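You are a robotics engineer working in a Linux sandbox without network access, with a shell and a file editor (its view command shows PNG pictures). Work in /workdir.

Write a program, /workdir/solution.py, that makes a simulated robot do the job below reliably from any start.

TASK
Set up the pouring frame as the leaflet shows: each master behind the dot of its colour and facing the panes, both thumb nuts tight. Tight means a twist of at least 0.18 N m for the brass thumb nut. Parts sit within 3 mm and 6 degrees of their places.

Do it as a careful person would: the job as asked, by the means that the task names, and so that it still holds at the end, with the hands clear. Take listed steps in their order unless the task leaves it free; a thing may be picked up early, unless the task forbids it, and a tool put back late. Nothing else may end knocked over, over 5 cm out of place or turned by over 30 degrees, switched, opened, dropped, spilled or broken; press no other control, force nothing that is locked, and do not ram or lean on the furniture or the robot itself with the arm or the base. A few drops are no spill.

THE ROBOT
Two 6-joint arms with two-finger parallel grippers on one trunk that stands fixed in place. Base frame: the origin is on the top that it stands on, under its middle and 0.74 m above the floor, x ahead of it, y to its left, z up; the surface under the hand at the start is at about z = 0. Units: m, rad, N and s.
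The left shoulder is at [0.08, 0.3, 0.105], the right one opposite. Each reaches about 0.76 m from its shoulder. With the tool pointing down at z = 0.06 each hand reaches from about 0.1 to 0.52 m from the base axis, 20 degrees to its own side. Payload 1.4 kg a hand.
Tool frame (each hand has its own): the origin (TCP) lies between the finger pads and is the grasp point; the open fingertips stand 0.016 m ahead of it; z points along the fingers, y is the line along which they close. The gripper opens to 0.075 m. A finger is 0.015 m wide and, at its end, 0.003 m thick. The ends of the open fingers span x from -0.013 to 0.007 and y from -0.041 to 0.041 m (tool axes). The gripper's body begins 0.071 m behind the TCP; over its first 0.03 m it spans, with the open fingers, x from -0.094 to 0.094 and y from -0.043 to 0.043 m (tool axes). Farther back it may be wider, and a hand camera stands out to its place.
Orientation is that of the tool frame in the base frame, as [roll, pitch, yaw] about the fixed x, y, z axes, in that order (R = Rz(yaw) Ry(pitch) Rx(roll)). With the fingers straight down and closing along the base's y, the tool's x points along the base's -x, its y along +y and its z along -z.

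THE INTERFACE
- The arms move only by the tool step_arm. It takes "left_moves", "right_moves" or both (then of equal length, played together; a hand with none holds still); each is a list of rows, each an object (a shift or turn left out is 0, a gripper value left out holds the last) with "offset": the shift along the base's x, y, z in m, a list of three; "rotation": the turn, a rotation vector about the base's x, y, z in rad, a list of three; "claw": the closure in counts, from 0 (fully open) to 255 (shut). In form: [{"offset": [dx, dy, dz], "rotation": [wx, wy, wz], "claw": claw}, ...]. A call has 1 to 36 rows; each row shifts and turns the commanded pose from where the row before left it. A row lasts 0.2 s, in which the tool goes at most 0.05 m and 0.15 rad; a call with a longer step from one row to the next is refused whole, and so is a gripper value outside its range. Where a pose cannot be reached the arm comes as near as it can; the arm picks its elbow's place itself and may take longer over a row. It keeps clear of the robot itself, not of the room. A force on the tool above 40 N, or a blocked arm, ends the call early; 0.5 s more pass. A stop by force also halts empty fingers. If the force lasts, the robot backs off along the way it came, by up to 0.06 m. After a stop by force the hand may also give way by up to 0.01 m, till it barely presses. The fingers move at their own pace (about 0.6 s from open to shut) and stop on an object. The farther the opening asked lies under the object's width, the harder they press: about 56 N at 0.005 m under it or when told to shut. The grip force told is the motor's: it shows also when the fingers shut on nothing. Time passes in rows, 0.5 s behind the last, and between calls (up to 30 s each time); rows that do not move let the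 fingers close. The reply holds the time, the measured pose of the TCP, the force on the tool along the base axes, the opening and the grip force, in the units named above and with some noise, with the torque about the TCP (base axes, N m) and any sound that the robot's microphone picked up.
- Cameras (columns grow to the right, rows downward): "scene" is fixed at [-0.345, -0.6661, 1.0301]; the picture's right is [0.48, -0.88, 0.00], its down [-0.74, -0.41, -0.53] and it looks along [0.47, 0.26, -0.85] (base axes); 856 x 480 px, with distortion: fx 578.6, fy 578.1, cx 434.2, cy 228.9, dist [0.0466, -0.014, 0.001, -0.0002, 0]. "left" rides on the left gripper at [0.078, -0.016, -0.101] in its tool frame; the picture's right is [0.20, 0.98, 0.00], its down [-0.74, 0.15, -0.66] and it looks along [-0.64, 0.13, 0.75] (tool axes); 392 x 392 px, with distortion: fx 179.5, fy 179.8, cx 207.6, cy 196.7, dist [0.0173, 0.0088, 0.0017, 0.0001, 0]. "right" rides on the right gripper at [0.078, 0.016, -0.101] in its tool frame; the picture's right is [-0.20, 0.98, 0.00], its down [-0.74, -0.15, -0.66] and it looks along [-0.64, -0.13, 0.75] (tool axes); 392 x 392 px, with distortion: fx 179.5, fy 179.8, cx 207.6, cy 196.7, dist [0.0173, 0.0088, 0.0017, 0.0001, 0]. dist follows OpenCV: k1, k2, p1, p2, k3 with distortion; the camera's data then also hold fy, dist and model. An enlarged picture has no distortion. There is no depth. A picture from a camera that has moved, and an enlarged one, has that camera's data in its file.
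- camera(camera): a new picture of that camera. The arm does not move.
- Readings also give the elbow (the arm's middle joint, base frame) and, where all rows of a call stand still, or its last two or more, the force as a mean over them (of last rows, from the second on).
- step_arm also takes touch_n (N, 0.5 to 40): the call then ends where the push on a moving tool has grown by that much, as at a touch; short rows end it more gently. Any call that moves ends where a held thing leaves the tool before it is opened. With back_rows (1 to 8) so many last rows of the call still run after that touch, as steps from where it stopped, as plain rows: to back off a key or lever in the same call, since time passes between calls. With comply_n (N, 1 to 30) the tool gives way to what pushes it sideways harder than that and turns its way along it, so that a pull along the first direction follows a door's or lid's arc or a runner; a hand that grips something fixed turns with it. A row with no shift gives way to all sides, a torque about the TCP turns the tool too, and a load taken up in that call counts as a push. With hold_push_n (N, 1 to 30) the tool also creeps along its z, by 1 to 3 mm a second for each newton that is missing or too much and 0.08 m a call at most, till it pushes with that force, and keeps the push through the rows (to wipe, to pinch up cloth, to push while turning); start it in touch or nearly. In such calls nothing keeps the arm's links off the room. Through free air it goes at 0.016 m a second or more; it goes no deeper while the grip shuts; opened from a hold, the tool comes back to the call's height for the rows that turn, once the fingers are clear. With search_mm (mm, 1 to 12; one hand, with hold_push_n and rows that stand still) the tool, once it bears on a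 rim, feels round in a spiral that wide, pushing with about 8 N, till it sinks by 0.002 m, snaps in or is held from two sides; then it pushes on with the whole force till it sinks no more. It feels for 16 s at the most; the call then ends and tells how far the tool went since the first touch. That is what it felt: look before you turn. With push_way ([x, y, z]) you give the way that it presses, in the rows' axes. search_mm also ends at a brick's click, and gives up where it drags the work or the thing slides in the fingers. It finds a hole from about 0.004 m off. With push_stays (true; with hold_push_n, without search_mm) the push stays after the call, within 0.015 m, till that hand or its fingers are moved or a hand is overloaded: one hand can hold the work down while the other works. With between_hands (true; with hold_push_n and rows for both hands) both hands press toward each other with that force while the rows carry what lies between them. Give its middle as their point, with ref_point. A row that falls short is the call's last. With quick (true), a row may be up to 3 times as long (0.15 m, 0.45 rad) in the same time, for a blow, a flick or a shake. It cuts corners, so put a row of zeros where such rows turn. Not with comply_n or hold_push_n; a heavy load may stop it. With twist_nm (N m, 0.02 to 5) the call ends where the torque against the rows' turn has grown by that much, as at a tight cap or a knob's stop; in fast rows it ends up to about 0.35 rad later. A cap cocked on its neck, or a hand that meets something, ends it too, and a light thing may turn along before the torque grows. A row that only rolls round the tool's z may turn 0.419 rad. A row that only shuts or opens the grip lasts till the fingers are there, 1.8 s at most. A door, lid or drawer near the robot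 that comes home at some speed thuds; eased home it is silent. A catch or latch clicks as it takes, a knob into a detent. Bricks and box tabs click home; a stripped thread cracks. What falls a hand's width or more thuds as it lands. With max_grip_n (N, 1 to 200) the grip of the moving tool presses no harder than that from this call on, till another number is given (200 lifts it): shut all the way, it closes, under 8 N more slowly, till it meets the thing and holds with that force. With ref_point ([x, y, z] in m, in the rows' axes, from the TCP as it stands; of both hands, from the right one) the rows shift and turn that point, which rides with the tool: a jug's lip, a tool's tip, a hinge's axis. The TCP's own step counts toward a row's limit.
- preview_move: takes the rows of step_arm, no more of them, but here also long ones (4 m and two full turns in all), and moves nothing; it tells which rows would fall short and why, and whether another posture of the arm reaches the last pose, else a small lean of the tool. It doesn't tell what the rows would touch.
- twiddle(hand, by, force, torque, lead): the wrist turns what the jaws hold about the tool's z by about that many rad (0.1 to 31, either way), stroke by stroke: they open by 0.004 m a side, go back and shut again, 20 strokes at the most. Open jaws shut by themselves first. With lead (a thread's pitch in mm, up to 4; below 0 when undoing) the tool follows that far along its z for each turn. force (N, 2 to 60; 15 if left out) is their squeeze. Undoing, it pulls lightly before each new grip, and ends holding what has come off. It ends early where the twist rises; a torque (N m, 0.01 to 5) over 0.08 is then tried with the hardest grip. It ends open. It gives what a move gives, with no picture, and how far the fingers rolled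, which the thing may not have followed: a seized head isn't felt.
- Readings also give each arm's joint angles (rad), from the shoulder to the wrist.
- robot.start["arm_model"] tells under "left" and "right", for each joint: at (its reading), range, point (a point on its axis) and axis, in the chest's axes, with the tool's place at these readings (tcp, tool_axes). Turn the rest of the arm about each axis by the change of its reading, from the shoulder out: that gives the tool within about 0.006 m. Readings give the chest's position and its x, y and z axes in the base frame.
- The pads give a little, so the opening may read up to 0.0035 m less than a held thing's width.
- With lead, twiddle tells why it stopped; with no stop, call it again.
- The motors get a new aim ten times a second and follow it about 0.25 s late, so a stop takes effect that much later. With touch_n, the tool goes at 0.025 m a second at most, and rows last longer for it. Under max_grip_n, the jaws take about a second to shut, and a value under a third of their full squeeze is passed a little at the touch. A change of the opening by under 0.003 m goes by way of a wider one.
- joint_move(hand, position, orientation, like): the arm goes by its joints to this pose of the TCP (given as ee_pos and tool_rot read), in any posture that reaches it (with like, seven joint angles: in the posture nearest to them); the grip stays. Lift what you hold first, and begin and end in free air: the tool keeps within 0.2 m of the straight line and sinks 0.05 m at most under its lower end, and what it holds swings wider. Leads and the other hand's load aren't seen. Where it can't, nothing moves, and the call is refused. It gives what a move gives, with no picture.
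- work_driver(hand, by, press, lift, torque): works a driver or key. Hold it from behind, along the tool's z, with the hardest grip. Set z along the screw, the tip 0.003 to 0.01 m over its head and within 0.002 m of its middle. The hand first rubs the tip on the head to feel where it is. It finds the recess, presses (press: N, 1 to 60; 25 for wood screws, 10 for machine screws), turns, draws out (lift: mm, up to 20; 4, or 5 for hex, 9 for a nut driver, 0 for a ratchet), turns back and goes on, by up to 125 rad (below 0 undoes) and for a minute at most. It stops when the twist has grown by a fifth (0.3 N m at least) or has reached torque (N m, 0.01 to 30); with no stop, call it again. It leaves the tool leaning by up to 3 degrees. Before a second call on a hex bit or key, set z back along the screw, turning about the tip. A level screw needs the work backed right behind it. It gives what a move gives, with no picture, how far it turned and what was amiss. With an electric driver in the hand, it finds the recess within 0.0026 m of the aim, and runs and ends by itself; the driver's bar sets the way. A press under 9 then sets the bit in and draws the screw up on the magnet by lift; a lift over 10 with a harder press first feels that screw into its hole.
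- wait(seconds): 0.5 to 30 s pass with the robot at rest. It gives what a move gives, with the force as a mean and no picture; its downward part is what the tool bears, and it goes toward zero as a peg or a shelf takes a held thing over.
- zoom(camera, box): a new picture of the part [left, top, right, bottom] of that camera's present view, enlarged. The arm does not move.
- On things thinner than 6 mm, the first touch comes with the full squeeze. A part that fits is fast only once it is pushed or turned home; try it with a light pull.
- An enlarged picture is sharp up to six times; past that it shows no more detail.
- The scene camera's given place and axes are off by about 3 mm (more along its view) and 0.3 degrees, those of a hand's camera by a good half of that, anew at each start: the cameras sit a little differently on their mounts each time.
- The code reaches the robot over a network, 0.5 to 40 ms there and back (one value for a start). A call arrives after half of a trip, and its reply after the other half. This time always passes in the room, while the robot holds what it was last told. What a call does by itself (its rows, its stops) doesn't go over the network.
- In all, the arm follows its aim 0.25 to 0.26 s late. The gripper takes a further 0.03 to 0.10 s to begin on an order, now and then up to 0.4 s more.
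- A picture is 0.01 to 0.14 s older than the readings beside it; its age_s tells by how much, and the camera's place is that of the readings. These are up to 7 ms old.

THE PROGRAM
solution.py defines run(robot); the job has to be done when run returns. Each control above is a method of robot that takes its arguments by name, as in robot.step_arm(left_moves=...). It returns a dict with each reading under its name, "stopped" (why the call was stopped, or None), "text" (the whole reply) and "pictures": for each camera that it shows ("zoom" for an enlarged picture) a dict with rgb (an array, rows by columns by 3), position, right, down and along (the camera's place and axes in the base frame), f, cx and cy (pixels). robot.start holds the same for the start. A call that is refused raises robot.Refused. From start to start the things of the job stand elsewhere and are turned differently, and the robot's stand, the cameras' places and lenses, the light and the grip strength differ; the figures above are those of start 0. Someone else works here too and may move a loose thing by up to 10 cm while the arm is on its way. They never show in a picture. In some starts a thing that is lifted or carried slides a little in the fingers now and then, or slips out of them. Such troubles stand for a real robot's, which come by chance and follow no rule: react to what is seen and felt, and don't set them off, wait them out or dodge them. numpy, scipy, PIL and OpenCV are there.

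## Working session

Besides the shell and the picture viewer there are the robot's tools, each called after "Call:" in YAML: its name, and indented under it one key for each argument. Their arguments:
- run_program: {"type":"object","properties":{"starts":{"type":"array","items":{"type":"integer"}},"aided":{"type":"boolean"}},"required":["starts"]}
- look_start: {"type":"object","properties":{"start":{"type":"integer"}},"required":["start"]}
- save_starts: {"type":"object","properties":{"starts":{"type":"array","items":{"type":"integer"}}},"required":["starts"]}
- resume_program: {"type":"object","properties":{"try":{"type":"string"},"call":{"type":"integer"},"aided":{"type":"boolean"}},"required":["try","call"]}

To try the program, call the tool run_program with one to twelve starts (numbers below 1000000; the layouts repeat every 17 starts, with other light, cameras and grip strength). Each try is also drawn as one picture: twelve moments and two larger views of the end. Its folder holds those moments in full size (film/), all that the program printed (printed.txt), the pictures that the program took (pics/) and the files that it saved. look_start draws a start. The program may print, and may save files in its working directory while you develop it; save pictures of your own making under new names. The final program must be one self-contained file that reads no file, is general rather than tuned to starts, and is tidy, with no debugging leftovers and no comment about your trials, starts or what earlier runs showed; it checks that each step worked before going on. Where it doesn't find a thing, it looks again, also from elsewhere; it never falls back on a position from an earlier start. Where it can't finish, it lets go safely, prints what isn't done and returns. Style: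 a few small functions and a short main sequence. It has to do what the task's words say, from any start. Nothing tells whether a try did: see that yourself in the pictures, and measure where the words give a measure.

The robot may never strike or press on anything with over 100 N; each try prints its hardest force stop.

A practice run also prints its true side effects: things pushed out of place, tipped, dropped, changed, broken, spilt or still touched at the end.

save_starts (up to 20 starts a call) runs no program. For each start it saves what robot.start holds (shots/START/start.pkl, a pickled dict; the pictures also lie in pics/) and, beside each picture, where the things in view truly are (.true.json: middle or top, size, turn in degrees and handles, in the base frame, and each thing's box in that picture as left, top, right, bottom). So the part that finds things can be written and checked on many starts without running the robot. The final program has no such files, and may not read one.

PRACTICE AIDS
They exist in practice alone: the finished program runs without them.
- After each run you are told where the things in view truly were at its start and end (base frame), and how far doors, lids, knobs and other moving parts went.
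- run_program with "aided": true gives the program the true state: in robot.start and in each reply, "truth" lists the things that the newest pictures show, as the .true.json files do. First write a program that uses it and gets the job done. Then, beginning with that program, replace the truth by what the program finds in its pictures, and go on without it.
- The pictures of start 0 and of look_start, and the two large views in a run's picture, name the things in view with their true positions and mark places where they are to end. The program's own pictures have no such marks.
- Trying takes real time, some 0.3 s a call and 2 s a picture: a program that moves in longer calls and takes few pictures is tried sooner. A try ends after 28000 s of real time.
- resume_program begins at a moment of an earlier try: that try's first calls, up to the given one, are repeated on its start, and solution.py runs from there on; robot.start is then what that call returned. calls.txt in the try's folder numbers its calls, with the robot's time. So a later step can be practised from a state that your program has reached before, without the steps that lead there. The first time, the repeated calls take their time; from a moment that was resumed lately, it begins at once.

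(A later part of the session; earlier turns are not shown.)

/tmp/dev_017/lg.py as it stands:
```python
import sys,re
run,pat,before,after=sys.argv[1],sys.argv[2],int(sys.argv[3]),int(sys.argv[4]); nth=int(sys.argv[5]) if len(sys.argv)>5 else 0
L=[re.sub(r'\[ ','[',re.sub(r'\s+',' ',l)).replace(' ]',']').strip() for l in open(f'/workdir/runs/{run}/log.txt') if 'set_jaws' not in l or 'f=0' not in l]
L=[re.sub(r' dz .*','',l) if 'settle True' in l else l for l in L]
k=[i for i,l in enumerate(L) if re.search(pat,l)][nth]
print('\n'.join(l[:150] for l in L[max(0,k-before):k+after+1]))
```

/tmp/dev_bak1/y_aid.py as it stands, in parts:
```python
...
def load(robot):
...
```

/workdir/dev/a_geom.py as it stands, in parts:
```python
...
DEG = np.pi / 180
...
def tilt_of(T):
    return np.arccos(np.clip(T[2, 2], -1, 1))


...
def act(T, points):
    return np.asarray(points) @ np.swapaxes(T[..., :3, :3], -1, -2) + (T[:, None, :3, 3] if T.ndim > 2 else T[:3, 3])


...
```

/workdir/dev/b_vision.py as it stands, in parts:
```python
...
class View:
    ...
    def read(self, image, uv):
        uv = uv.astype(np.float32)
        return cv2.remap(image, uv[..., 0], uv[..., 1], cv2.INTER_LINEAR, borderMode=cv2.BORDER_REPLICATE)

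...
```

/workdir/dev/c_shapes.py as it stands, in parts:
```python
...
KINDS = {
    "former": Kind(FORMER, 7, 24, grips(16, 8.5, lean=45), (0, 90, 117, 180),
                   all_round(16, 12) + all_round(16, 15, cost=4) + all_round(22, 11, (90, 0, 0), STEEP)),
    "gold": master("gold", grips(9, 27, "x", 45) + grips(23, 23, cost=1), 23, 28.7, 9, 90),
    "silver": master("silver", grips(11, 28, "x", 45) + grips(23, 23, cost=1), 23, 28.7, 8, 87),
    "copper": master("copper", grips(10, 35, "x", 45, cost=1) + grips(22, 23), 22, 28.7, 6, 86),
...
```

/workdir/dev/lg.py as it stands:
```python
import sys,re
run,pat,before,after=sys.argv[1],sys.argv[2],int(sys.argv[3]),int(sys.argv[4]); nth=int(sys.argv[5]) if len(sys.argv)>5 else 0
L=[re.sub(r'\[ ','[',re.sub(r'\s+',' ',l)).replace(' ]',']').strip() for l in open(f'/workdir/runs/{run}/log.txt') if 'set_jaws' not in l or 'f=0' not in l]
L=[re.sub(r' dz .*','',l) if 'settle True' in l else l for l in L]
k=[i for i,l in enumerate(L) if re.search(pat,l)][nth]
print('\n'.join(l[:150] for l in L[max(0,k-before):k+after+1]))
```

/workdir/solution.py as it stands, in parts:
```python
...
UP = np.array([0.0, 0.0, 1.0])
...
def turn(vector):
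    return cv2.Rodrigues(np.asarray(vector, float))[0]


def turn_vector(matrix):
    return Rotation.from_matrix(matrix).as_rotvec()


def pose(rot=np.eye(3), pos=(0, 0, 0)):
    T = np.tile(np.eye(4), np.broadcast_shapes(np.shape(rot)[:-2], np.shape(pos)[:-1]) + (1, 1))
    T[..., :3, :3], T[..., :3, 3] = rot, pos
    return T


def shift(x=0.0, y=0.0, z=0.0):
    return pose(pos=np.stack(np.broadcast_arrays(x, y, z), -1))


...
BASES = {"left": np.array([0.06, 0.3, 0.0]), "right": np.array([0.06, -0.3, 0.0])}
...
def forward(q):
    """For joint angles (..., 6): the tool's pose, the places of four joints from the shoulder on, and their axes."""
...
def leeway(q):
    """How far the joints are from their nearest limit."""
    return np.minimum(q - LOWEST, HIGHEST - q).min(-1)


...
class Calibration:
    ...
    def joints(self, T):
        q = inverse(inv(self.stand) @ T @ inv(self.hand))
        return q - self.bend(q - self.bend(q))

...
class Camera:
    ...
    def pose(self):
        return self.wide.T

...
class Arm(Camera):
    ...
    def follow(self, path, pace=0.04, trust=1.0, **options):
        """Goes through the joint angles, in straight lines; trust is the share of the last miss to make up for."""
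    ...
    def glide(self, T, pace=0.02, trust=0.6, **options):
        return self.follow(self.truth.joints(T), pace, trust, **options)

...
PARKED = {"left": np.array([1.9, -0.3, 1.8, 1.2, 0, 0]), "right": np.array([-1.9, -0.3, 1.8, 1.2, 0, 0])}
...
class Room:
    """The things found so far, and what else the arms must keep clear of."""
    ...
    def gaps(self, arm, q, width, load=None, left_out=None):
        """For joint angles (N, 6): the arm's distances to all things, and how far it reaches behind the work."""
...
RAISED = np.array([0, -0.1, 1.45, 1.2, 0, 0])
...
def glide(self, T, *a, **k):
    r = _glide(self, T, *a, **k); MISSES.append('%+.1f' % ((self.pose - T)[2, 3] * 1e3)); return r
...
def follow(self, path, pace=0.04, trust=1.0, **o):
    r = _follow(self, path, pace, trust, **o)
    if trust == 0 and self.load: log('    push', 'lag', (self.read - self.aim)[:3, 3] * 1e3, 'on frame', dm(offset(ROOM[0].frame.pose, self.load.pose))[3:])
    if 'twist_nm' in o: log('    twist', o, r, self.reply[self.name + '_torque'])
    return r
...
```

```bash
cd /workdir; ls /tmp/ex.pkl; cat > dev/ex1.py <<'EOF'
exec(open('/workdir/dev/lib.py').read())
cases=pickle.load(open('/tmp/ex.pkl','rb'))
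for k,c in enumerate(cases):
    sh=KINDS[c['name']].shape; g=c['recs'][0]['guess'][0]
    print(k,c['run'][9:],c['name'],c['ok'],'true',(np.array(c['truth'][0])*1e3).round(),c['truth'][1],'| in',(act(g,sh.middle)*1e3).round(),'%.0f'%(tilt_of(g)/DEG),'|',' '.join('%.2f/z%.0f/t%.0f'%(r['met'],act(r['T'],sh.middle)[2]*1e3,tilt_of(r['T'])/DEG) for r in c['recs']))
EOF
python3 dev/ex1.py; sed -n '/^class Shape/,$p' dev/a_geom.py; grep -n "^def " dev/a_geom.py
```

```text
/tmp/ex.pkl
0 0 divider 1 true [ 324. -264.   13.] 75 | in [ 328. -270.   12.] 105 | 0.95/z13/t105 0.93/z12/t104 0.96/z12/t105 0.97/z13/t105
1 0 divider 0 true [155. -35.   3.] 90 | in [370. -44.   4.] 91 | 0.00/z9/t91 0.00/z6/t95 0.00/z4/t91 0.87/z4/t94
2 0 divider 0 true [155. -35.   3.] 90 | in [ 294. -401.   33.] 115 | 0.08/z39/t116 0.13/z35/t119 0.03/z37/t117 0.24/z33/t115
3 0 divider 0 true [155. -35.   3.] 90 | in [374. -43.  13.] 105 | 0.55/z10/t110 0.75/z11/t107 0.62/z5/t107 0.15/z1/t105
4 0 divider 0 true [155. -35.   3.] 90 | in [162. -36.  -4.] 93 | 0.78/z-17/t92 0.27/z-12/t83 0.28/z-9/t89 0.79/z-16/t92
5 0 divider 1 true [155. -35.   3.] 90 | in [157. -32.  -1.] 88 | 0.86/z0/t89 0.86/z1/t91 0.81/z2/t90 0.87/z2/t90
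6 0 divider 1 true [ 250. -242.   19.] 90 | in [ 254. -246.   16.] 91 | 0.96/z18/t90 0.99/z17/t89 0.96/z17/t90 0.95/z19/t90
7 0 divider 1 true [ 424. -308.   10.] 99 | in [ 289. -186.   22.] 112 | 0.35/z20/t97 0.81/z24/t110 0.36/z17/t108 0.70/z13/t105
8 0 plate 1 true [0. 0. 0.] 0 | in [ 313. -282.   19.] 8 | 0.91/z20/t8 0.88/z19/t11 0.84/z18/t8 0.99/z20/t7
9 11 silver 0 true [354. 119.  20.] 85 | in [343. 120.  18.] 86 | 0.63/z18/t80 0.66/z16/t105 0.64/z15/t104 0.49/z17/t100
10 11 silver 1 true [354. 119.  20.] 85 | in [343. 121.  19.] 85 | 0.74/z16/t91 0.81/z16/t90 0.75/z15/t91 0.50/z17/t91
11 11 gold 1 true [271.  77.   4.] 90 | in [266.  73.   7.] 90 | 0.91/z7/t90 0.69/z5/t81 0.83/z5/t87 0.93/z5/t89
12 12 divider 1 true [254. 226.  15.] 72 | in [254. 228.  12.] 103 | 0.47/z16/t115 0.68/z14/t104 0.91/z14/t108 0.94/z14/t107
13 12 divider 1 true [222.  21.   3.] 90 | in [225.  25.   7.] 84 | 0.82/z1/t90 0.73/z1/t90 0.65/z1/t90 0.63/z0/t90
14 12 divider 1 true [222.  25.   3.] 90 | in [230.  29.  -9.] 86 | 0.69/z-14/t85 0.39/z-5/t102 0.90/z-1/t89 0.94/z0/t90
15 12 divider 0 true [222.  25.   3.] 90 | in [221.  26.   3.] 87 | 0.49/z-11/t85 0.70/z-1/t92 0.48/z1/t91 0.71/z-3/t91
16 12 divider 1 true [222.  25.   3.] 90 | in [225.  26.   3.] 89 | 0.88/z4/t91 0.97/z0/t91 0.90/z2/t90 0.83/z1/t89
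17 16 silver 0 true [108. 402.   4.] 85 | in [292. 164.  19.] 43 | 0.30/z21/t45 0.15/z17/t52 0.54/z20/t44 0.00/z7/t52
18 16 silver 0 true [108. 402.   4.] 85 | in [292. 164.  18.] 45 | 0.34/z16/t51 0.16/z16/t54 0.38/z20/t44 0.26/z16/t56
19 16 gold 1 true [227. 109.   4.] 90 | in [223. 118.   8.] 90 | 0.95/z7/t90 0.88/z4/t95 0.90/z6/t90 0.91/z6/t90
20 16 copper 1 true [300. 130.  28.] 108 | in [284. 140.  31.] 110 | 0.84/z27/t106 0.66/z25/t107 0.82/z24/t106 0.68/z25/t106
21 3 divider 0 true [337. 224.   3.] 90 | in [ 402. -226.   28.] 51 | 0.42/z33/t79 0.21/z25/t65 0.45/z25/t53 0.49/z28/t52
22 3 divider 0 true [337. 224.   3.] 90 | in [335. 238.  14.] 94 | 0.57/z15/t94 0.77/z11/t72 0.50/z7/t73 0.56/z11/t74
23 3 divider 1 true [337. 224.   3.] 90 | in [341. 234.   1.] 90 | 0.63/z7/t88 0.93/z4/t99 0.67/z1/t100 0.75/z2/t97
24 3 divider 1 true [334. 119.  19.] 90 | in [338. 126.  18.] 91 | 0.98/z18/t91 0.52/z16/t91 0.99/z16/t91 1.00/z15/t91
25 3 divider 0 true [334. 119.  19.] 90 | in [ 447. -218.   27.] 117 | 0.16/z29/t113 0.39/z34/t126 0.24/z29/t117 0.25/z33/t118
26 3 divider 1 true [334. 119.  19.] 90 | in [327. 121.  33.] 91 | 0.81/z33/t90 0.82/z29/t100 0.79/z23/t94 0.84/z22/t94
27 4 former 1 true [75. 54.  8.] 90 | in [81. 54.  7.] 90 | 0.87/z8/t90 0.93/z7/t90 0.88/z8/t90 0.91/z8/t90
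28 4 gold 1 true [358.  40.  16.] 124 | in [371.  36.  14.] 121 | 0.90/z13/t123 0.84/z11/t122 0.83/z9/t123 0.00/z9/t123
29 4 copper 0 true [376. 136.  20.] 86 | in [385. 147.  16.] 86 | 0.89/z15/t85 0.57/z16/t108 0.40/z13/t107 0.52/z16/t107
30 4 copper 0 true [376. 136.  20.] 86 | in [382. 146.  20.] 86 | 0.59/z19/t97 0.65/z16/t120 0.60/z11/t116 0.66/z10/t116
31 4 copper 1 true [376. 136.  20.] 86 | in [379. 148.  25.] 76 | 0.73/z27/t85 0.66/z21/t74 0.78/z18/t75 0.66/z17/t78
32 5 former 1 true [148. 149.   8.] 90 | in [152. 148.   7.] 89 | 0.86/z6/t87 0.94/z7/t90 0.85/z6/t90 0.95/z6/t90
33 5 former 1 true [148. 149.   8.] 90 | in [152. 148.   7.] 90 | 0.83/z5/t86 0.96/z7/t90 0.86/z7/t90 0.93/z7/t90
34 5 former 1 true [148. 149.   8.] 90 | in [153. 149.   7.] 90 | 0.88/z6/t88 0.96/z8/t90 0.86/z7/t90 0.93/z6/t90
35 5 former 1 true [148. 149.   8.] 90 | in [151. 148.   6.] 90 | 0.93/z6/t90 0.94/z7/t90 0.89/z7/t90 0.94/z7/t90
36 5 divider 1 true [364.  -8.  12.] 103 | in [364. -12.  10.] 98 | 0.72/z16/t109 0.86/z11/t99 0.95/z9/t104 0.76/z7/t103
37 5 divider 0 true [104. 278.   3.] 90 | in [353. 208.  19.] 67 | 0.62/z11/t83 0.45/z2/t70 0.00/z-1/t79 0.15/z5/t81
38 5 divider 0 true [104. 278.   3.] 90 | in [259. 146.  34.] 118 | 0.36/z21/t99 0.47/z39/t109 0.55/z23/t111 0.55/z34/t113
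39 5 divider 0 true [104. 278.   3.] 90 | in [319. 250.  11.] 83 | 0.30/z9/t62 0.49/z11/t84 0.59/z10/t84 0.40/z1/t87
40 5 divider 0 true [104. 278.   3.] 90 | in [256. 128.  12.] 73 | 0.47/z11/t78 0.71/z11/t68 0.23/z-2/t68 0.23/z4/t69
41 5 divider 0 true [104. 278.   3.] 90 | in [261. 130.  16.] 89 | 0.56/z15/t102 0.22/z9/t99 0.87/z13/t101 0.24/z10/t98
42 5 divider 0 true [104. 278.   3.] 90 | in [261. 216.  10.] 83 | 0.67/z14/t99 0.00/z9/t89 0.31/z13/t100 0.38/z13/t97
43 5 divider 0 true [104. 278.   3.] 90 | in [ 417. -135.   50.] 113 | 0.26/z48/t122 0.19/z49/t127 0.14/z52/t115 0.19/z54/t114
44 5 divider 0 true [104. 278.   3.] 90 | in [ 499. -216.   36.] 43 | 0.34/z35/t49 0.33/z35/t29 0.57/z38/t41 0.28/z28/t39
45 5 divider 0 true [104. 278.   3.] 90 | in [257. 133.  33.] 77 | 0.66/z17/t84 0.07/z17/t96 0.62/z17/t86 0.36/z15/t93
46 8 former 1 true [294. 150.  24.] 90 | in [281. 148.  24.] 89 | 0.85/z23/t89 0.87/z24/t90 0.83/z24/t90 0.93/z24/t90
47 8 former 1 true [385. -14.   8.] 90 | in [372. -15.  10.] 91 | 0.78/z5/t91 0.89/z8/t91 0.87/z9/t90 0.70/z8/t90
48 8 former 1 true [290. 215.  24.] 90 | in [276. 211.  27.] 92 | 0.95/z24/t89 0.95/z24/t90 0.93/z24/t90 0.92/z25/t90
49 9 silver 0 true [ 225. -371.   18.] 85 | in [ 242. -368.   21.] 87 | 0.74/z20/t82 0.51/z19/t95 0.50/z19/t81 0.57/z20/t84
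50 9 copper 1 true [ 314. -205.    4.] 86 | in [ 313. -207.    7.] 82 | 0.94/z3/t85 0.90/z2/t85 0.91/z3/t85 0.88/z2/t86
class Shape:
    """What a thing looks like: outlined solids (clear ones hide nothing), closed loops, open lines, and covers that only hide."""

    def __init__(self, solids=(), loops=(), lines=(), covers=(), clear=False):
        self.solids, covers = [Block(s) for s in solids], [Block(c) for c in covers]
        self.blocks, self.hiders = (self.solids, covers) if clear else (self.solids + covers,) * 2
        self.lines = np.vstack([np.zeros((0, 6))] + [np.c_[p, np.roll(p, -1, 0)] for p in loops]
                               + [np.c_[p[:-1], p[1:]] for p in lines])
        self.points = np.vstack([self.lines[:, :3]] + [b.points for b in self.blocks])
        self.length = np.ptp(self.points, axis=0).max()
        self.skin = np.vstack([b.skin(max(4 * MM, self.length / 16)) for b in self.blocks] or [self.points])
        self.middle = self.skin.mean(0)
        self.boxes = [box(*zip(b.points.min(0) / MM, b.points.max(0) / MM)) for b in self.blocks]

    def joined(self, parts):
        """One shape of this and of the parts that stand in it."""
        whole = copy.copy(self)
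        for part in parts:
            blocks = [Block(act(part.anchor, solid.points)) for solid in part.shape.solids]
            whole.solids, whole.hiders = whole.solids + blocks, whole.hiders + blocks * bool(part.shape.hiders)
            whole.points = np.vstack([whole.points, act(part.anchor, part.shape.points)])
        return whole

    def resting(self, x, y, floor, tilt, roll=0):
        """Its pose when it lies on the floor, so much tilted and rolled, with its middle over x, y."""
        T = pose(turn([0, tilt * DEG, 0]) @ turn(UP * roll * DEG)) @ shift(*-self.middle)
        return shift(x, y, floor - act(T, self.points)[:, 2].min()) @ T
28:def unit(v):
32:def turn(vector):
36:def turn_vector(matrix):
40:def pose(rot=np.eye(3), pos=(0, 0, 0)):
46:def shift(x=0.0, y=0.0, z=0.0):
50:def flat(x, y, yaw=0.0, z=0.0):
54:def yaw_of(T):
58:def level(T, z=0.0):
63:def tilt_of(T):
67:def swung(T, centre, axis, degrees):
72:def act(T, points):
76:def nudge(T, x):
81:def offset(A, B):
87:def adjoint(T):
93:def spread(degrees, millimetres):
100:def box(xs, ys, zs):
104:def outline(corners, z):
108:def ring(radius, z, x=0, y=0, n=24):
113:def rect(hx, hy, z, x=0, y=0):
117:def lathe(profile, x=0, y=0, n=24):
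121:def face(points, x):
126:def disc(radius, z):
130:def slab(points, x):
```

```bash
cd /workdir; grep -h "NOTE" runs/0[12]*/log.txt | sed 's/[0-9.]\+/N/g' | sort | uniq -c | sort -rn | head; grep -c "robot's body" runs/*/log.txt | grep -v ":0"; python3 dev/lg.py 024_start5 "robot's body" 14 6; python3 dev/lg.py 024_start16 "robot's body" 14 4; cat dev/d_kin.py
```

```text
   1579   NOTE {"right joints allow a turn about the tool's z of": [N, -N]}
   1339   NOTE {"left joints allow a turn about the tool's z of": [N, -N]}
   1309   NOTE {'stops so far': 'N, the hardest at N N'}
    232   NOTE {'right hand out of reach, approached as far as the arm can': "row N (row N: the arm would meet the robot's body; short by N m and N rad)"}
    149   NOTE {'left hand out of reach, approached as far as the arm can': "row N (row N: the arm would meet the robot's body; short by N m and N rad)"}
    118   NOTE {'right hand out of reach, approached as far as the arm can': 'row N (row N: joint N at its end (N is at the shoulder); short by N m and N rad)'}
     83   NOTE {'heard': 'thud'}
     74   NOTE {"left joints allow a turn about the tool's z of": [N, N]}
     34   NOTE {'stopped in row N (left hand)': 'the torque grew by the amount asked; the commanded pose is now the measured one'}
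     20   NOTE {'stopped in row N (right hand)': 'the torque grew by the amount asked; the commanded pose is now the measured one'}
runs/017_start48/log.txt:59
runs/017_start50/log.txt:30
runs/019_start34/log.txt:10
runs/019_start48/log.txt:40
runs/021_start9/log.txt:121
runs/024_start16/log.txt:31
runs/024_start5/log.txt:90
#84 left FORMER met 0.44 tilt 50 at [156. 149. 20.]
#85 left FORMER met 0.84 tilt 89 at [152. 148. 7.]
#86 left FORMER met 0.58 tilt 116 at [153. 148. 10.]
#87 left FORMER met 0.35 tilt 30 at [153. 146. 6.]
examine t 302.3
#88 left FORMER met 0.86 [-1.4 -1.9 0.4 1. -0.1 1.1] at [152. 149. 6.]
#89 left FORMER met 0.94 [1.3 2.2 0.6 -1. 0.8 -0.9] at [152. 148. 7.]
#90 left FORMER met 0.85 [0. 0.6 0.7 0.4 -0.1 0.1] at [152. 148. 6.]
#91 left FORMER met 0.95 [-0.2 -0.4 0.6 0.2 -1.2 -0.2] at [153. 148. 6.]
examine former met 1 former true-believed [-0.86 -0.4 1.25] tilt 90 span 22/15.9 at [-137. 108. 7.] mytilt 90
found former 1.00 (array([153., 148., 8.]), 90)
look_again t 334.3
== former [0.15 0.14 0.01] left lean 52 w 16 at [5. 0. 13.] t 334.3
#92 left FORMER met 0.92 [-0. -0.2 0. 0.5 0.8 0.5] at [152. 149. 8.]
NOTE {'left hand out of reach, approached as far as the arm can': "row 6 (row 6: the arm would meet the robot's body; short by 0.016 m and 0.0 rad)"}
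NOTE {'left hand out of reach, approached as far as the arm can': "row 1 (row 1: the arm would meet the robot's body; short by 0.012 m and 0.0 rad)"}
NOTE {'left hand out of reach, approached as far as the arm can': "row 1 (row 1: the arm would meet the robot's body; short by 0.012 m and 0.0 rad)"}
NOTE {'left hand out of reach, approached as far as the arm can': "row 1 (row 1: the arm would meet the robot's body; short by 0.012 m and 0.0 rad)"}
NOTE {'left hand out of reach, approached as far as the arm can': "row 1 (row 1: the arm would meet the robot's body; short by 0.012 m and 0.0 rad)"}
NOTE {'left hand out of reach, approached as far as the arm can': "row 1 (row 1: the arm would meet the robot's body; short by 0.012 m and 0.0 rad)"}
NOTE {'left hand out of reach, approached as far as the arm can': "row 1 (row 1: the arm would meet the robot's body; short by 0.012 m and 0.0 rad)"}
locate_load former true-believed [-0.11 -0.48 -0.25] tilt 1 span 22/22.1 at [1. -75. 146.]
settle True t=384 miss [-0.2 -0. -0.1 -0.4 -0.5 0.1]
#96 left FRAME met 0.73 [0.2 -0.1 0.1 0.1 0.2 0.8] at [296. 166. 18.]
#97 left FORMER met 0.91 [-0.1 -0. 0. 0.1 0.1 0.7] at [291. 89. 37.]
locate_load former true-believed [0.24 0.59 -0.12] tilt 0 span 22/22.0 at [-0. -76. 36.]
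settle True t=389 miss [-0.1 0.1 -0.1 -0.2 0.3 -0.5]
push lag [0.49 -0.33 4.59] on frame [0.59 -75.34 14.26]
push lag [0.02 -0.32 4.54] on frame [0.07 -75.5 9.55]
push lag [-0.38 -0.82 4.54] on frame [-0.26 -76.01 9.55]
#98 left FRAME met 0.76 [0.1 -0.1 0.1 0.1 0.6 0.9] at [296. 167. 18.]
#99 left FORMER met 0.96 [-0.1 -0.3 -0.5 -0.2 -0.4 -0.] at [292. 91. 21.]
confirm former true-believed [-0.23 0.79 0.01] tilt 0 span 22/22.1 at [0. -75. 20.] mytilt 0.3
== former [0.15 -0.3 0.] right lean 15 w 16 at [0. 0. 14.] t 396.8
#100 right FORMER met 0.99 [-0.3 0.3 -0.2 0.7 0.6 1.6] at [150. -304. 13.]
NOTE {'right hand out of reach, approached as far as the arm can': "row 1 (row 1: the arm would meet the robot's body; short by 0.012 m and 0.0 rad)"}
NOTE {'right hand out of reach, approached as far as the arm can': "row 1 (row 1: the arm would meet the robot's body; short by 0.012 m and 0.017 rad)
NOTE {'right hand out of reach, approached as far as the arm can': "row 1 (row 1: the arm would meet the robot's body; short by 0.012 m and 0.017 rad)
NOTE {'right hand out of reach, approached as far as the arm can': "row 1 (row 1: the arm would meet the robot's body; short by 0.011 m and 0.017 rad)
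NOTE {'right hand out of reach, approached as far as the arm can': "row 1 (row 1: the arm would meet the robot's body; short by 0.012 m and 0.017 rad)


# ---------------------------------------------------------------- the arm's geometry, from its own base

BASES = {"left": np.array([0.06, 0.3, 0.0]), "right": np.array([0.06, -0.3, 0.0])}
UPPER_ARM, FOREARM, CRANK, WRIST, SHOULDER_OUT, SHOULDER_UP = 0.264, 0.2522, 0.2405, 0.074, 0.02, 0.105
PALM_TO_TCP = np.array([0.044, 0.0, 0.1661])
LOWEST = np.array([-2.583, -1.536, CRANK + 0.25, -1.536, -1.535, -2.059])
HIGHEST = np.array([2.583, 2.059, 3.054, 1.536, 1.535, 2.059])
MASSES = np.array([1.3, 1.0, 0.45, 0.35, 0.7])


def forward(q):
    """For joint angles (..., 6): the tool's pose, the places of four joints from the shoulder on, and their axes."""
    a = np.moveaxis(np.asarray(q, float), -1, 0)[..., None]
    out = np.concatenate([np.cos(a[0]), np.sin(a[0]), 0 * a[0]], -1)
    across = np.cross(UP, out)
    upper, fore, last = (np.sin(b) * out + np.cos(b) * UP for b in (a[1], a[1] + a[2] - CRANK, a[1] + a[2] + a[3]))
    places = np.cumsum([SHOULDER_OUT * out + SHOULDER_UP * UP, UPPER_ARM * upper, FOREARM * fore, WRIST * last], 0)
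    normal = np.cross(across, last)
    z = np.cos(a[4]) * last - np.sin(a[4]) * across
    x = np.cos(a[5]) * normal + np.sin(a[5]) * np.cross(z, normal)
    R = np.stack([x, np.cross(z, x), z], -1)
    return pose(R, places[3] + R @ PALM_TO_TCP), places, (across, across, across, normal)


def inverse(T):
    """Joint angles for tool poses; a pose out of reach gives a straight elbow."""
    R = T[..., :3, :3]
    palm = T[..., :3, 3] - R @ PALM_TO_TCP
    yaw = np.arctan2(palm[..., 1], palm[..., 0])
    c, s = np.cos(yaw)[..., None], np.sin(yaw)[..., None]
    out, across, up = c * R[..., 0, :] + s * R[..., 1, :], c * R[..., 1, :] - s * R[..., 0, :], R[..., 2, :]
    pitch = np.arctan2(out[..., 2], up[..., 2]) % (2 * np.pi)
    normal = np.cos(pitch)[..., None] * out - np.sin(pitch)[..., None] * up
    r = np.hypot(palm[..., 0], palm[..., 1]) - WRIST * np.sin(pitch) - SHOULDER_OUT
    h = palm[..., 2] - WRIST * np.cos(pitch) - SHOULDER_UP
    bend = np.arccos(np.clip((r * r + h * h - UPPER_ARM ** 2 - FOREARM ** 2) / (2 * UPPER_ARM * FOREARM), -1, 1))
    lift = np.arctan2(r, h) - np.arctan2(FOREARM * np.sin(bend), UPPER_ARM + FOREARM * np.cos(bend))
    return np.stack([yaw, lift, bend + CRANK, pitch - lift - bend - CRANK, -np.arcsin(np.clip(across[..., 2], -1, 1)),
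                     np.arctan2(-normal[..., 1], normal[..., 0])], -1)


def leeway(q):
    """How far the joints are from their nearest limit."""
    return np.minimum(q - LOWEST, HIGHEST - q).min(-1)


def gravity_torques(q):
    T, places, axes = forward(q)
    centres = [*(places[:-1] + places[1:]) / 2, places[3], T[..., :3, 3] + T[..., :3, :3] @ (-0.039, 0, -0.096)]
    levers = [sum(m * (c - place) for m, c in zip(MASSES[k:], centres[k:])) for k, place in enumerate(places)]
    return np.stack([9.81 * (np.cross(UP, lever) * axis).sum(-1) for lever, axis in zip(levers, axes)], -1)


class Calibration:
    """Where the tool truly is at given readings: joint offsets, flex under gravity, and a tilt and shift of the base."""

    USUAL = np.r_[np.zeros(6), np.array([0.05, 0.05, 0.3, 0.8, 0, -0.5]) * DEG, np.zeros(9)]
    SIZES = np.r_[np.array([3, 1, 1.5, 3, 2, 2, 0.03, 0.1, 0.2, 0.4, 0.3, 0.5]) * DEG, np.array([20, 20, 8]) * MM,
                  np.full(3, 0.2 * DEG), np.full(3, 0.5 * MM)]

    def __init__(self, base):
        self.base, self.sightings = base, []
        self.adopt(np.zeros(len(self.SIZES)))

    def adopt(self, x):
        self.x, e = x, self.USUAL + x * self.SIZES
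        self.offsets, self.flex = e[:6], e[6:10]
        self.stand, self.hand = pose(turn([*e[10:12], 0]), self.base + e[12:15]), nudge(np.eye(4), e[15:])

    def bend(self, q):
        return self.offsets + (self.flex * gravity_torques(q)) @ np.eye(6)[1:5]

    def tool(self, q):
        return self.stand @ forward(q + self.bend(q))[0] @ self.hand

    def joints(self, T):
        q = inverse(inv(self.stand) @ T @ inv(self.hand))
        return q - self.bend(q - self.bend(q))

    def learn(self, q, T, doubt):
        """Takes in that the tool was seen at T, with that covariance, while the joints read q."""
        self.sightings.append((q, T, np.linalg.cholesky(inv(doubt + spread(0.15, 0.7))).T))
        self.refit()

    def refit(self):
        qs, Ts, weights = (np.array(column) for column in zip(*self.sightings))

        def misses(x):
            self.adopt(x)
            return np.r_[(weights @ offset(Ts, self.tool(qs))[..., None]).ravel(), x]

        self.adopt(least_squares(misses, self.x, loss="soft_l1", f_scale=2, max_nfev=8).x)
```

```bash
cd /workdir; for r in 017_start48 017_start50 019_start34 019_start48 021_start9 024_start16 024_start5; do echo "--- $r"; grep -E "^==|robot's body|TROUBLE|settle False|put_in" runs/$r/log.txt | sed "s/.*would meet the robot's body; short by \([0-9.]*\).*/BODY/" | uniq -c | grep -B2 -A2 BODY | cut -c1-150 | head -24; done; grep -n "body" runs/024_start16/calls.txt | head -3 | cut -c1-600
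```

```text
--- 017_start48
      1   put_in frame [  0. -25.   9.]
      1 == former [ 0.05 -0.17  0.  ] left lean 15 w 16 at [ 0.  0. 15.] t 481.1
     10 BODY
      1   settle False t=521 miss [ 0.1  0.1 -0.2  0.1  1.   7.8] dz +7.6 +7.9 +7.9 +7.9 +7.9 +7.8 +7.8 +7.8 +7.8 +7.8
      1 !! TROUBLE the fingers missed the former in pick t 523.3
      1 == former [ 0.06 -0.16  0.  ] left lean 15 w 16 at [ 0.  0. 15.] t 552.2
     10 BODY
      1   settle False t=597 miss [-0.2  0.2 -0.2 -0.8  1.3  7.2] dz +7.3 +7.2 +7.2 +7.2 +7.2 +7.2 +7.2 +7.2 +7.2 +7.2
      1 !! TROUBLE the fingers missed the former in pick t 599.0
      1 == former [ 0.06 -0.16  0.  ] left lean 15 w 16 at [ 0.  0. 15.] t 627.5
     10 BODY
      1   settle False t=674 miss [-0.1  0.1  0.  -0.3  0.4  8.8] dz +9.1 +9.0 +9.0 +9.0 +8.8 +8.8 +8.8 +8.8 +8.8 +8.8
      1 !! TROUBLE the fingers missed the former in pick t 676.4
      1 == former [ 0.06 -0.16  0.  ] left lean 15 w 16 at [ 0.  0. 15.] t 705.2
      9 BODY
      1   settle False t=754 miss [-0.2  0.1 -0.1 -0.2  1.7  6. ] dz +5.7 +5.9 +5.9 +5.9 +5.9 +5.9 +5.9 +6.0 +6.0 +6.0
      1 !! TROUBLE the fingers missed the former in pick t 756.0
      1 == former [ 0.06 -0.16  0.  ] left lean 15 w 16 at [ 0.  0. 15.] t 785.4
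     10 BODY
      1   settle False t=832 miss [-0.   0.2 -0.1 -1.   1.7  6.1] dz +6.1 +6.1 +6.1 +6.1 +6.1 +6.1 +6.1 +6.1 +6.1 +6.1
      1 !! TROUBLE the fingers missed the former in pick t 834.4
      1 == former [ 0.06 -0.16  0.  ] left lean 15 w 16 at [ 0.  0. 15.] t 863.8
     10 BODY
      1   settle False t=910 miss [-0.   0.1 -0.  -0.6 -0.2  8.8] dz +9.0 +9.0 +9.0 +9.0 +9.0 +8.9 +8.9 +8.9 +8.9 +8.8
--- 017_start50
      1   put_in frame [ 0. 25.  9.]
      1 == former [ 0.15 -0.3   0.  ] right lean 15 w 16 at [ 0.  0. 15.] t 706.6
     10 BODY
      1   settle False t=723 miss [ 0.9 -0.5 -0.2  1.7  3.1 23.2] dz +23.3 +23.3 +23.3 +23.3 +23.3 +23.3 +23.3 +23.2 +23.2 +23.2
     10 BODY
      1   settle False t=731 miss [ 1.  -0.5 -0.3  1.4  3.3 23.3] dz +23.3 +23.3 +23.3 +23.3 +23.3 +23.3 +23.3 +23.3 +23.3 +23.3
     10 BODY
      1   settle False t=739 miss [ 0.3 -0.2  0.   0.9  2.8 27.1] dz +42.7 +42.7 +42.7 +42.7 +42.7 +42.7 +42.7 +27.9 +27.1 +27.1
      1 !! TROUBLE the fingers missed the former in pick t 741.2
--- 019_start34
      1 !! TROUBLE the colours on the frame are not clear in survey t 373.2
      1 == former [ 0.05 -0.44  0.  ] right lean 0 w 16 at [ 0.  0. 14.] t 417.0
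     10 BODY
      1   settle False t=450 miss [-0.1 -0.  -0.1 -1.  -0.4  4.2] dz +5.7 +5.3 +4.3 +4.3 +4.3 +4.3 +4.3 +4.2 +4.2 +4.2
      1 !! TROUBLE the fingers missed the former in pick t 452.8
--- 019_start48
      1 == former [ 0.05 -0.17  0.  ] right lean 15 w 16 at [ 0.  0. 15.] t 438.4
     10 BODY
      1   settle False t=462 miss [-0.1 -0.   0.   0.3  1.1  8.9] dz +9.2 +8.9 +8.9 +8.9 +8.9 +8.9 +8.9 +8.9 +8.9 +8.9
      1 !! TROUBLE the fingers missed the former in pick t 464.7
--
      1   put_in frame [ 0. 25.  9.]
      1 == former [ 0.05 -0.17  0.  ] right lean 15 w 16 at [ 0.  0. 15.] t 526.5
     10 BODY
      1   settle False t=553 miss [-0.3 -0.1  0.1  0.4  0.6  9.5] dz +9.6 +9.6 +9.6 +9.6 +9.5 +9.5 +9.5 +9.5 +9.5 +9.5
      1 !! TROUBLE the fingers missed the former in pick t 555.8
      1 == former [ 0.06 -0.17  0.  ] right lean 23 w 16 at [ 0.  0. 16.] t 565.4
     10 BODY
      1   settle False t=607 miss [ 0.6  0.1  0.2  0.4  0.8 12. ] dz +12.9 +12.1 +12.1 +12.1 +12.1 +12.0 +12.0 +12.0 +12.0 +12.0
      1 !! TROUBLE the fingers missed the former in pick t 609.4
--
      1   put_in frame [ 0. 75.  9.]
      1 == former [ 0.05 -0.17  0.  ] right lean 22 w 16 at [ 0.  0. 16.] t 763.6
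     10 BODY
      1   settle False t=792 miss [-0.5 -0.2 -0.1  1.   1.5  6. ] dz +6.1 +6.1 +6.1 +6.1 +6.1 +6.1 +6.1 +6.0 +6.0 +6.0
      1 !! TROUBLE the fingers missed the former in pick t 794.5
--- 021_start9
      1 !! TROUBLE the gold slipped out of the fingers in set_jaws t 1066.3
      1 == gold [ 0.18 -0.13  0.  ] right lean 38 w 9 at [ 0.  0. 29.] t 1119.4
     10 BODY
      1   settle False t=1138 miss [-0.1  0.3 -0.6 -1.   2.1 23.9] dz +25.2 +23.9 +23.9 +23.9 +23.9 +23.9 +23.9 +23.9 +23.9 +23.9
     10 BODY
      1   settle False t=1145 miss [-0.4  0.3 -0.8 -2.   2.4 23.3] dz +23.4 +23.3 +23.3 +23.3 +23.3 +23.3 +23.3 +23.3 +23.3 +23.3
     10 BODY
      1   settle False t=1152 miss [-0.4  0.3 -0.9 -2.   2.4 45. ] dz +45.1 +45.1 +45.1 +45.1 +45.1 +45.1 +45.1 +45.0 +45.0 +45.0
      1 !! TROUBLE the fingers missed the gold in pick t 1162.5
      1 == gold [ 0.18 -0.13  0.  ] right lean 30 w 9 at [ 0.  0. 29.] t 1224.3
     10 BODY
      1   settle False t=1241 miss [ 0.2 -0.2 -0.5  1.5  2.2 20.2] dz +19.9 +20.3 +20.2 +20.2 +20.2 +20.2 +20.2 +20.2 +20.2 +20.2
     10 BODY
      1   settle False t=1249 miss [ 0.2 -0.1 -1.   0.7  2.7 21. ] dz +21.1 +21.1 +21.1 +21.1 +21.1 +21.1 +21.1 +21.0 +21.0 +21.0
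     10 BODY
      1   settle False t=1256 miss [ 0.3 -0.1 -1.   0.6  2.6 42.8] dz +42.9 +42.9 +42.9 +42.9 +42.9 +42.9 +42.8 +42.8 +42.8 +42.8
      1 BODY
      1 !! TROUBLE the fingers missed the gold in pick t 1262.1
      1 == gold [ 0.18 -0.13  0.  ] right lean 30 w 9 at [ 0.  0. 29.] t 1320.0
     10 BODY
      1   settle False t=1337 miss [ 0.1 -0.   0.1  1.2  2.3 44.7] dz +44.9 +44.8 +44.7 +44.7 +44.7 +44.7 +44.7 +44.7 +44.7 +44.7
     10 BODY
      1   settle False t=1345 miss [-0.3 -0.2 -0.5  1.7  2.9 44.1] dz +44.2 +44.2 +44.2 +44.2 +44.2 +44.2 +44.2 +44.1 +44.1 +44.1
     10 BODY
--- 024_start16
      1   put_in frame [  0. -75.   9.]
      1 == former [ 0.15 -0.3   0.  ] right lean 15 w 16 at [ 0.  0. 14.] t 396.8
     10 BODY
      1   settle False t=428 miss [ 0.7 -0.6 -0.3  1.3 -0.4 23.8] dz +23.8 +23.8 +23.8 +23.8 +23.8 +23.8 +23.8 +23.8 +23.8 +23.8
     10 BODY
      1   settle False t=435 miss [ 0.8 -0.5 -0.6  1.  -0.3 23.9] dz +23.9 +23.9 +23.9 +23.9 +23.9 +23.9 +23.9 +23.9 +23.9 +23.9
     10 BODY
      1   settle False t=442 miss [ 0.8 -0.5 -0.6  0.9 -0.4 44.1] dz +44.1 +44.1 +44.1 +44.1 +44.1 +44.1 +44.1 +44.1 +44.1 +44.1
      1 BODY
      1 !! TROUBLE the fingers missed the former in pick t 444.2
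      1 == former [ 0.15 -0.3   0.  ] right lean 22 w 16 at [ 0.  0. 15.] t 460.2
--- 024_start5
      1 !! TROUBLE the former is not where it was seen in pick t 292.2
      1 == former [0.15 0.14 0.01] left lean 52 w 16 at [ 5.  0. 13.] t 334.3
     10 BODY
      1   settle False t=347 miss [ 0.   0.1 -0.1 -0.1  0.7 40.2] dz +40.3 +40.3 +40.3 +40.3 +40.3 +40.3 +40.3 +40.3 +40.2 +40.2
     10 BODY
      1   settle False t=354 miss [ 0.   0.5 -0.1 -0.6  0.5 39.6] dz +39.7 +39.7 +39.7 +39.7 +39.7 +39.7 +39.7 +39.7 +39.6 +39.6
     10 BODY
      1   settle False t=362 miss [ 0.   0.5 -0.1 -0.6  0.5 52.2] dz +52.2 +52.2 +52.2 +52.2 +52.2 +52.2 +52.2 +52.2 +52.2 +52.2
      1 !! TROUBLE the fingers missed the former in pick t 373.3
      1 == former [0.15 0.14 0.01] left lean 52 w 16 at [ 5.  0. 13.] t 404.8
     10 BODY
      1   settle False t=418 miss [-0.2  0.1  0.1  0.3  0.8 37.4] dz +37.9 +37.5 +37.5 +37.5 +37.5 +37.5 +37.4 +37.4 +37.4 +37.4
     10 BODY
      1   settle False t=426 miss [-0.2  0.4  0.1  0.4  0.7 37.2] dz +37.2 +37.2 +37.2 +37.2 +37.2 +37.2 +37.2 +37.2 +37.2 +37.2
     10 BODY
      1   settle False t=433 miss [-0.2  0.4  0.1  0.4  0.7 49.7] dz +49.8 +49.8 +49.8 +49.8 +49.8 +49.8 +49.7 +49.7 +49.7 +49.7
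      1 !! TROUBLE the fingers missed the former in pick t 444.0
      1 == former [0.15 0.14 0.01] left lean 45 w 16 at [ 6.  0. 14.] t 482.2
     10 BODY
      1   settle False t=496 miss [ 0.3 -0.2  0.3 -0.3  0.3 72.9] dz +73.0 +72.9 +72.9 +72.9 +72.9 +72.9 +72.9 +72.9 +72.9 +72.9
     10 BODY
      1   settle False t=503 miss [ 0.1  0.3  0.1  0.3  0.6 72.6] dz +72.7 +72.6 +72.6 +72.6 +72.6 +72.6 +72.6 +72.6 +72.6 +72.6
     10 BODY
      1   settle False t=510 miss [ 0.1  0.4  0.   0.2  0.6 84.6] dz +84.7 +84.7 +84.7 +84.7 +84.6 +84.6 +84.6 +84.6 +84.6 +84.6
```

```bash
cd /workdir; cat dev/build.py; cat dev/z_util.py; cat > dev/y_probe.py <<'EOF'

import pickle
def run(robot):
    room = Room(robot); rng = np.random.default_rng(1); out = []
    for arm in room.arms:
        arm.glide(shift(z=0.03) @ arm.pose)
        for goal in (RAISED, PARKED[arm.name]): arm.follow(np.linspace(arm.q, goal, 30)[1:])
    for arm in room.arms:
        arm.follow(np.linspace(arm.q, RAISED, 30)[1:]); n = 0
        while n < 450:
            r, b = rng.uniform(.07, .30), rng.uniform(-2.0, 2.0)
            p = BASES[arm.name] + (r * np.cos(b), r * np.sin(b), rng.uniform(.012, .09))
            a, lean = rng.uniform(0, 6.3), rng.uniform(0, 1.0)
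            T = pose(turn(np.array([np.cos(a), np.sin(a), 0]) * lean) @ turn(UP * rng.uniform(0, 6.3)) @ turn([0, np.pi, 0]), p)
            q = arm.truth.joints(T)
            if leeway(q) < .05: continue
            g = room.gaps(arm, q[None], arm.width)[0][0]
            if g[0] < -0.01 or g[1:].min() < -0.01 or g[1:].min() > 0.039 and rng.random() < .7: continue
            n += 1
            path = np.vstack([np.linspace(arm.q, np.r_[q[0], RAISED[1:5], q[5]], 5)[1:], np.linspace(np.r_[q[0], RAISED[1:5], q[5]], q, 9)[1:]])
            P = [arm.aim, *forward(path)[0]]
            rows = [{"offset": (B - A)[:3, 3].tolist(), "rotation": turn_vector(B[:3, :3] @ A[:3, :3].T).tolist()} for A, B in zip(P, P[1:])]
            try: rep = robot.preview_move(**{arm.name + '_moves': rows})
            except robot.Refused as e: rep = {'text': 'REFUSED %s' % e}
            out.append((arm.name, path, {k: v for k, v in rep.items() if k != 'pictures'}))
        arm.follow(np.linspace(arm.q, PARKED[arm.name], 30)[1:])
    pickle.dump(out, open('probe.pkl', 'wb'))
EOF
cp solution.py /tmp/sol_024.py; python3 dev/build.py y_probe
```

```text
import sys,glob
def src(files): return ''.join(open(f'/workdir/dev/{f}.py').read() for f in files)
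ALL=[f.split('/')[-1][:-3] for f in sorted(glob.glob('/workdir/dev/[a-m]_*.py'))]
if __name__=='__main__':
    open('/workdir/solution.py','w').write(src(ALL+sys.argv[1:]))


import pickle, time, os
np.set_printoptions(precision=2, suppress=True, linewidth=200)
LOG = open('log.txt', 'w')
def log(*a): print(*a, file=LOG, flush=True)
def dm(x): return np.r_[x[:3] / DEG, x[3:] / MM]
def overlay(view, shape, C, scale=1):
    im = cv2.resize(np.ascontiguousarray(view.rgb[:, :, ::-1]), None, fx=scale, fy=scale, interpolation=cv2.INTER_CUBIC)
    p, uv, n = view.samples(shape, C)
    if len(p):
        a, s = view.nearest_edges(uv, n, 3)
        for u, ok in zip(uv, (abs(a) < 1.2) & (s > 0.0075)):
            cv2.circle(im, tuple(((u + .5) * scale * 4 - 2).round().astype(int)), 3, (0, 255, 0) if ok else (0, 0, 255), -1, cv2.LINE_AA, 2)
    return im
def truth_pose(t, turn_=90):
    return flat(t['centre'][0], t['centre'][1], np.radians(t['yaw'] + turn_), t['foot_top_z'][0])
def jpath(a, b):
    return np.linspace(a, b, int(np.abs(a - b).max() / 0.05) + 2)[1:]
```

Call:
run_program:
  starts: [16]
  aided: true

```text
start 16: the program ran to its end; ended at 60 s after 910 calls; force stops 0; side effects: none; picture: runs/025_start16/film.png
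truly, at the start (base frame, m): pouring frame middle [0.307, 0.158, 0.056], turned -97.0 degrees; brass sprue former middle [0.347, -0.208, 0.011], turned -111.0 degrees; silver signet master middle [0.187, -0.017, 0.026], turned -96.0 degrees; brass sprue former middle [0.218, 0.275, 0.011], turned 160.0 degrees; gold band master middle [0.196, 0.07, 0.025], turned -96.0 degrees; brass sprue former middle [0.294, -0.141, 0.011], turned -108.0 degrees; copper stone master middle [0.182, -0.061, 0.029], turned -96.0 degrees; teal heart master middle [0.192, 0.026, 0.025], turned -96.0 degrees; aluminium divider middle [0.204, 0.409, 0.044], turned -9.0 degrees; aluminium divider middle [0.258, 0.4, 0.044], turned -9.0 degrees; aluminium divider middle [0.313, 0.391, 0.044], turned -9.0 degrees; clear pane middle [0.433, -0.108, 0.04], turned -79.0 degrees; clear pane middle [0.475, -0.099, 0.04], turned -79.0 degrees; blue top plate middle [0.417, 0.154, 0.005], turned -94.0 degrees; brass thumb nut middle [0.344, -0.125, 0.008], turned -58.0 degrees; brass thumb nut middle [0.211, -0.179, 0.008], turned 171.0 degrees
truly, at the end (base frame, m): pouring frame middle [0.307, 0.158, 0.056], turned -97.0 degrees; brass sprue former middle [0.347, -0.208, 0.011], turned -111.0 degrees; silver signet master middle [0.187, -0.017, 0.026], turned -96.0 degrees; brass sprue former middle [0.218, 0.275, 0.011], turned 160.0 degrees; gold band master middle [0.196, 0.07, 0.025], turned -96.0 degrees; brass sprue former middle [0.294, -0.141, 0.011], turned -108.0 degrees; copper stone master middle [0.182, -0.061, 0.029], turned -96.0 degrees; teal heart master middle [0.192, 0.026, 0.025], turned -96.0 degrees; aluminium divider middle [0.204, 0.409, 0.044], turned -9.0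 degrees; aluminium divider middle [0.258, 0.4, 0.044], turned -9.0 degrees; aluminium divider middle [0.313, 0.391, 0.044], turned -9.0 degrees; clear pane middle [0.433, -0.108, 0.04], turned -79.0 degrees; clear pane middle [0.475, -0.099, 0.04], turned -79.0 degrees; blue top plate middle [0.417, 0.154, 0.005], turned -94.0 degrees; brass thumb nut middle [0.344, -0.125, 0.008], turned -58.0 degrees; wax runner middle [0.279, 0.504, 0.009], turned -70.0 degrees
```

```bash
cd /workdir; cp /tmp/sol_024.py solution.py; cat > dev/p1.py <<'EOF'
exec(open('/workdir/dev/lib.py').read())
import re,collections
out=pickle.load(open('runs/025_start16/probe.pkl','rb'))
print(collections.Counter(re.sub(r'[-0-9.]+','N',o[2]['text'])[:230] for o in out).most_common(5))
for o in out:
    if 'body' in o[2]['text']: print(o[2]); break
EOF
python3 dev/p1.py | cut -c1-2200
```

```text
[('every row is in reach', 855), ("left hand would fall short: row N (row N: the arm would meet the robot's body; short by N m and N rad; no clear posture reaches the last pose from here; it does with the tool turned by [N, N, N] rad about the base axes)", 18), ("right hand would fall short: row N (row N: the arm would meet the robot's body; short by N m and N rad; no clear posture reaches the last pose from here; it does with the tool turned by [N, N, N] rad about the base axes)", 15), ("left hand would fall short: row N, N (row N: the arm would meet the robot's body; short by N m and N rad; no clear posture reaches the last pose from here; it does with the tool turned by [N, N, N] rad about the base axes)", 2), ("right hand would fall short: row N (row N: the arm would meet the robot's body; short by N m and N rad; no clear posture reaches the last pose from here)", 2)]
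{'stopped': None, 'text': "left hand would fall short: row 6, 7, 8, 9, 10, 11, 12 (row 6: the arm would meet the robot's body; short by 0.014 m and 0.035 rad; another posture of the arm reaches the last pose)", 'left hand would fall short': "row 6, 7, 8, 9, 10, 11, 12 (row 6: the arm would meet the robot's body; short by 0.014 m and 0.035 rad; another posture of the arm reaches the last pose)", 'truth': [{'name': 'pouring frame', 'centre': [0.307, 0.158, 0.056], 'size': [0.256, 0.084, 0.112], 'yaw': -97.0, 'tilt': 0, 'foot_top_z': [0.0, 0.112]}, {'name': 'brass sprue former', 'centre': [0.347, -0.208, 0.011], 'size': [0.016, 0.016, 0.022], 'yaw': -111.0, 'tilt': 0, 'foot_top_z': [0.0, 0.022]}, {'name': 'silver signet master', 'centre': [0.187, -0.017, 0.026], 'size': [0.023, 0.011, 0.041], 'yaw': -96.0, 'tilt': 0, 'foot_top_z': [0.005, 0.046]}, {'name': 'brass sprue former', 'centre': [0.218, 0.275, 0.011], 'size': [0.016, 0.016, 0.022], 'yaw': 160.0, 'tilt': 0, 'foot_top_z': [0.0, 0.022]}, {'name': 'gold band master', 'centre': [0.196, 0.07, 0.025], 'size': [0.023, 0.009, 0.04], 'yaw': -96.0, 'tilt': 0, 'foot_top_z': [0.005, 0.045]}, {'name': 'brass sprue former', 'centre': [0.294, -0.141, 0.011], 'size': [0.016, 0.016, 0.022], 'yaw': -108.0, 'tilt': 0, 'foot_top_z': [0.0, 0.022]}, {'name': 'copper stone master', 'centre': [0.182, -0.061, 0.029], 'size': [0.023, 0.01, 0.047], 'yaw': -96.0, 'tilt': 0, 'foot_top_z': [0.005, 0.052]}, {'name': 'teal heart master', 'centre': [0.192, 0.026, 0.025], 'size': [0.026, 0.006, 0.039], 'yaw': -96.0, 'tilt': 0, 'foot_top_z': [0.005, 0.044]}, {'name': 'aluminium divider', 'centre': [0.204, 0.409, 0.044], 'size': [0.006, 0.024, 0.08], 'yaw': -9.0, 'tilt': 0, 'foot_top_z': [0.004, 0.084]}, {'name': 'aluminium divider', 'centre': [0.258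, 0.4, 0.044], 'size': [0.006, 0.024, 0.08], 'yaw': -9.0, 'tilt': 0, 'foot_top_z': [0.004, 0.084]}, {'name': 'aluminium divider', 'centre': [0.313, 0.391, 0.044], 'size': [0.006, 0.024, 0.08], 'yaw': -9.0, 'tilt': 0, 'foot_top_z': [0.004, 0.084]}, {'name': 'clear pane', 'centre': [0.433, -0.108, 0.04], 'size': [0.206, 0.004, 0.07], 'yaw': -79.0, 'tilt': 0, 'foot_top_z': [0.005, 0.075]}, {'name': '
```

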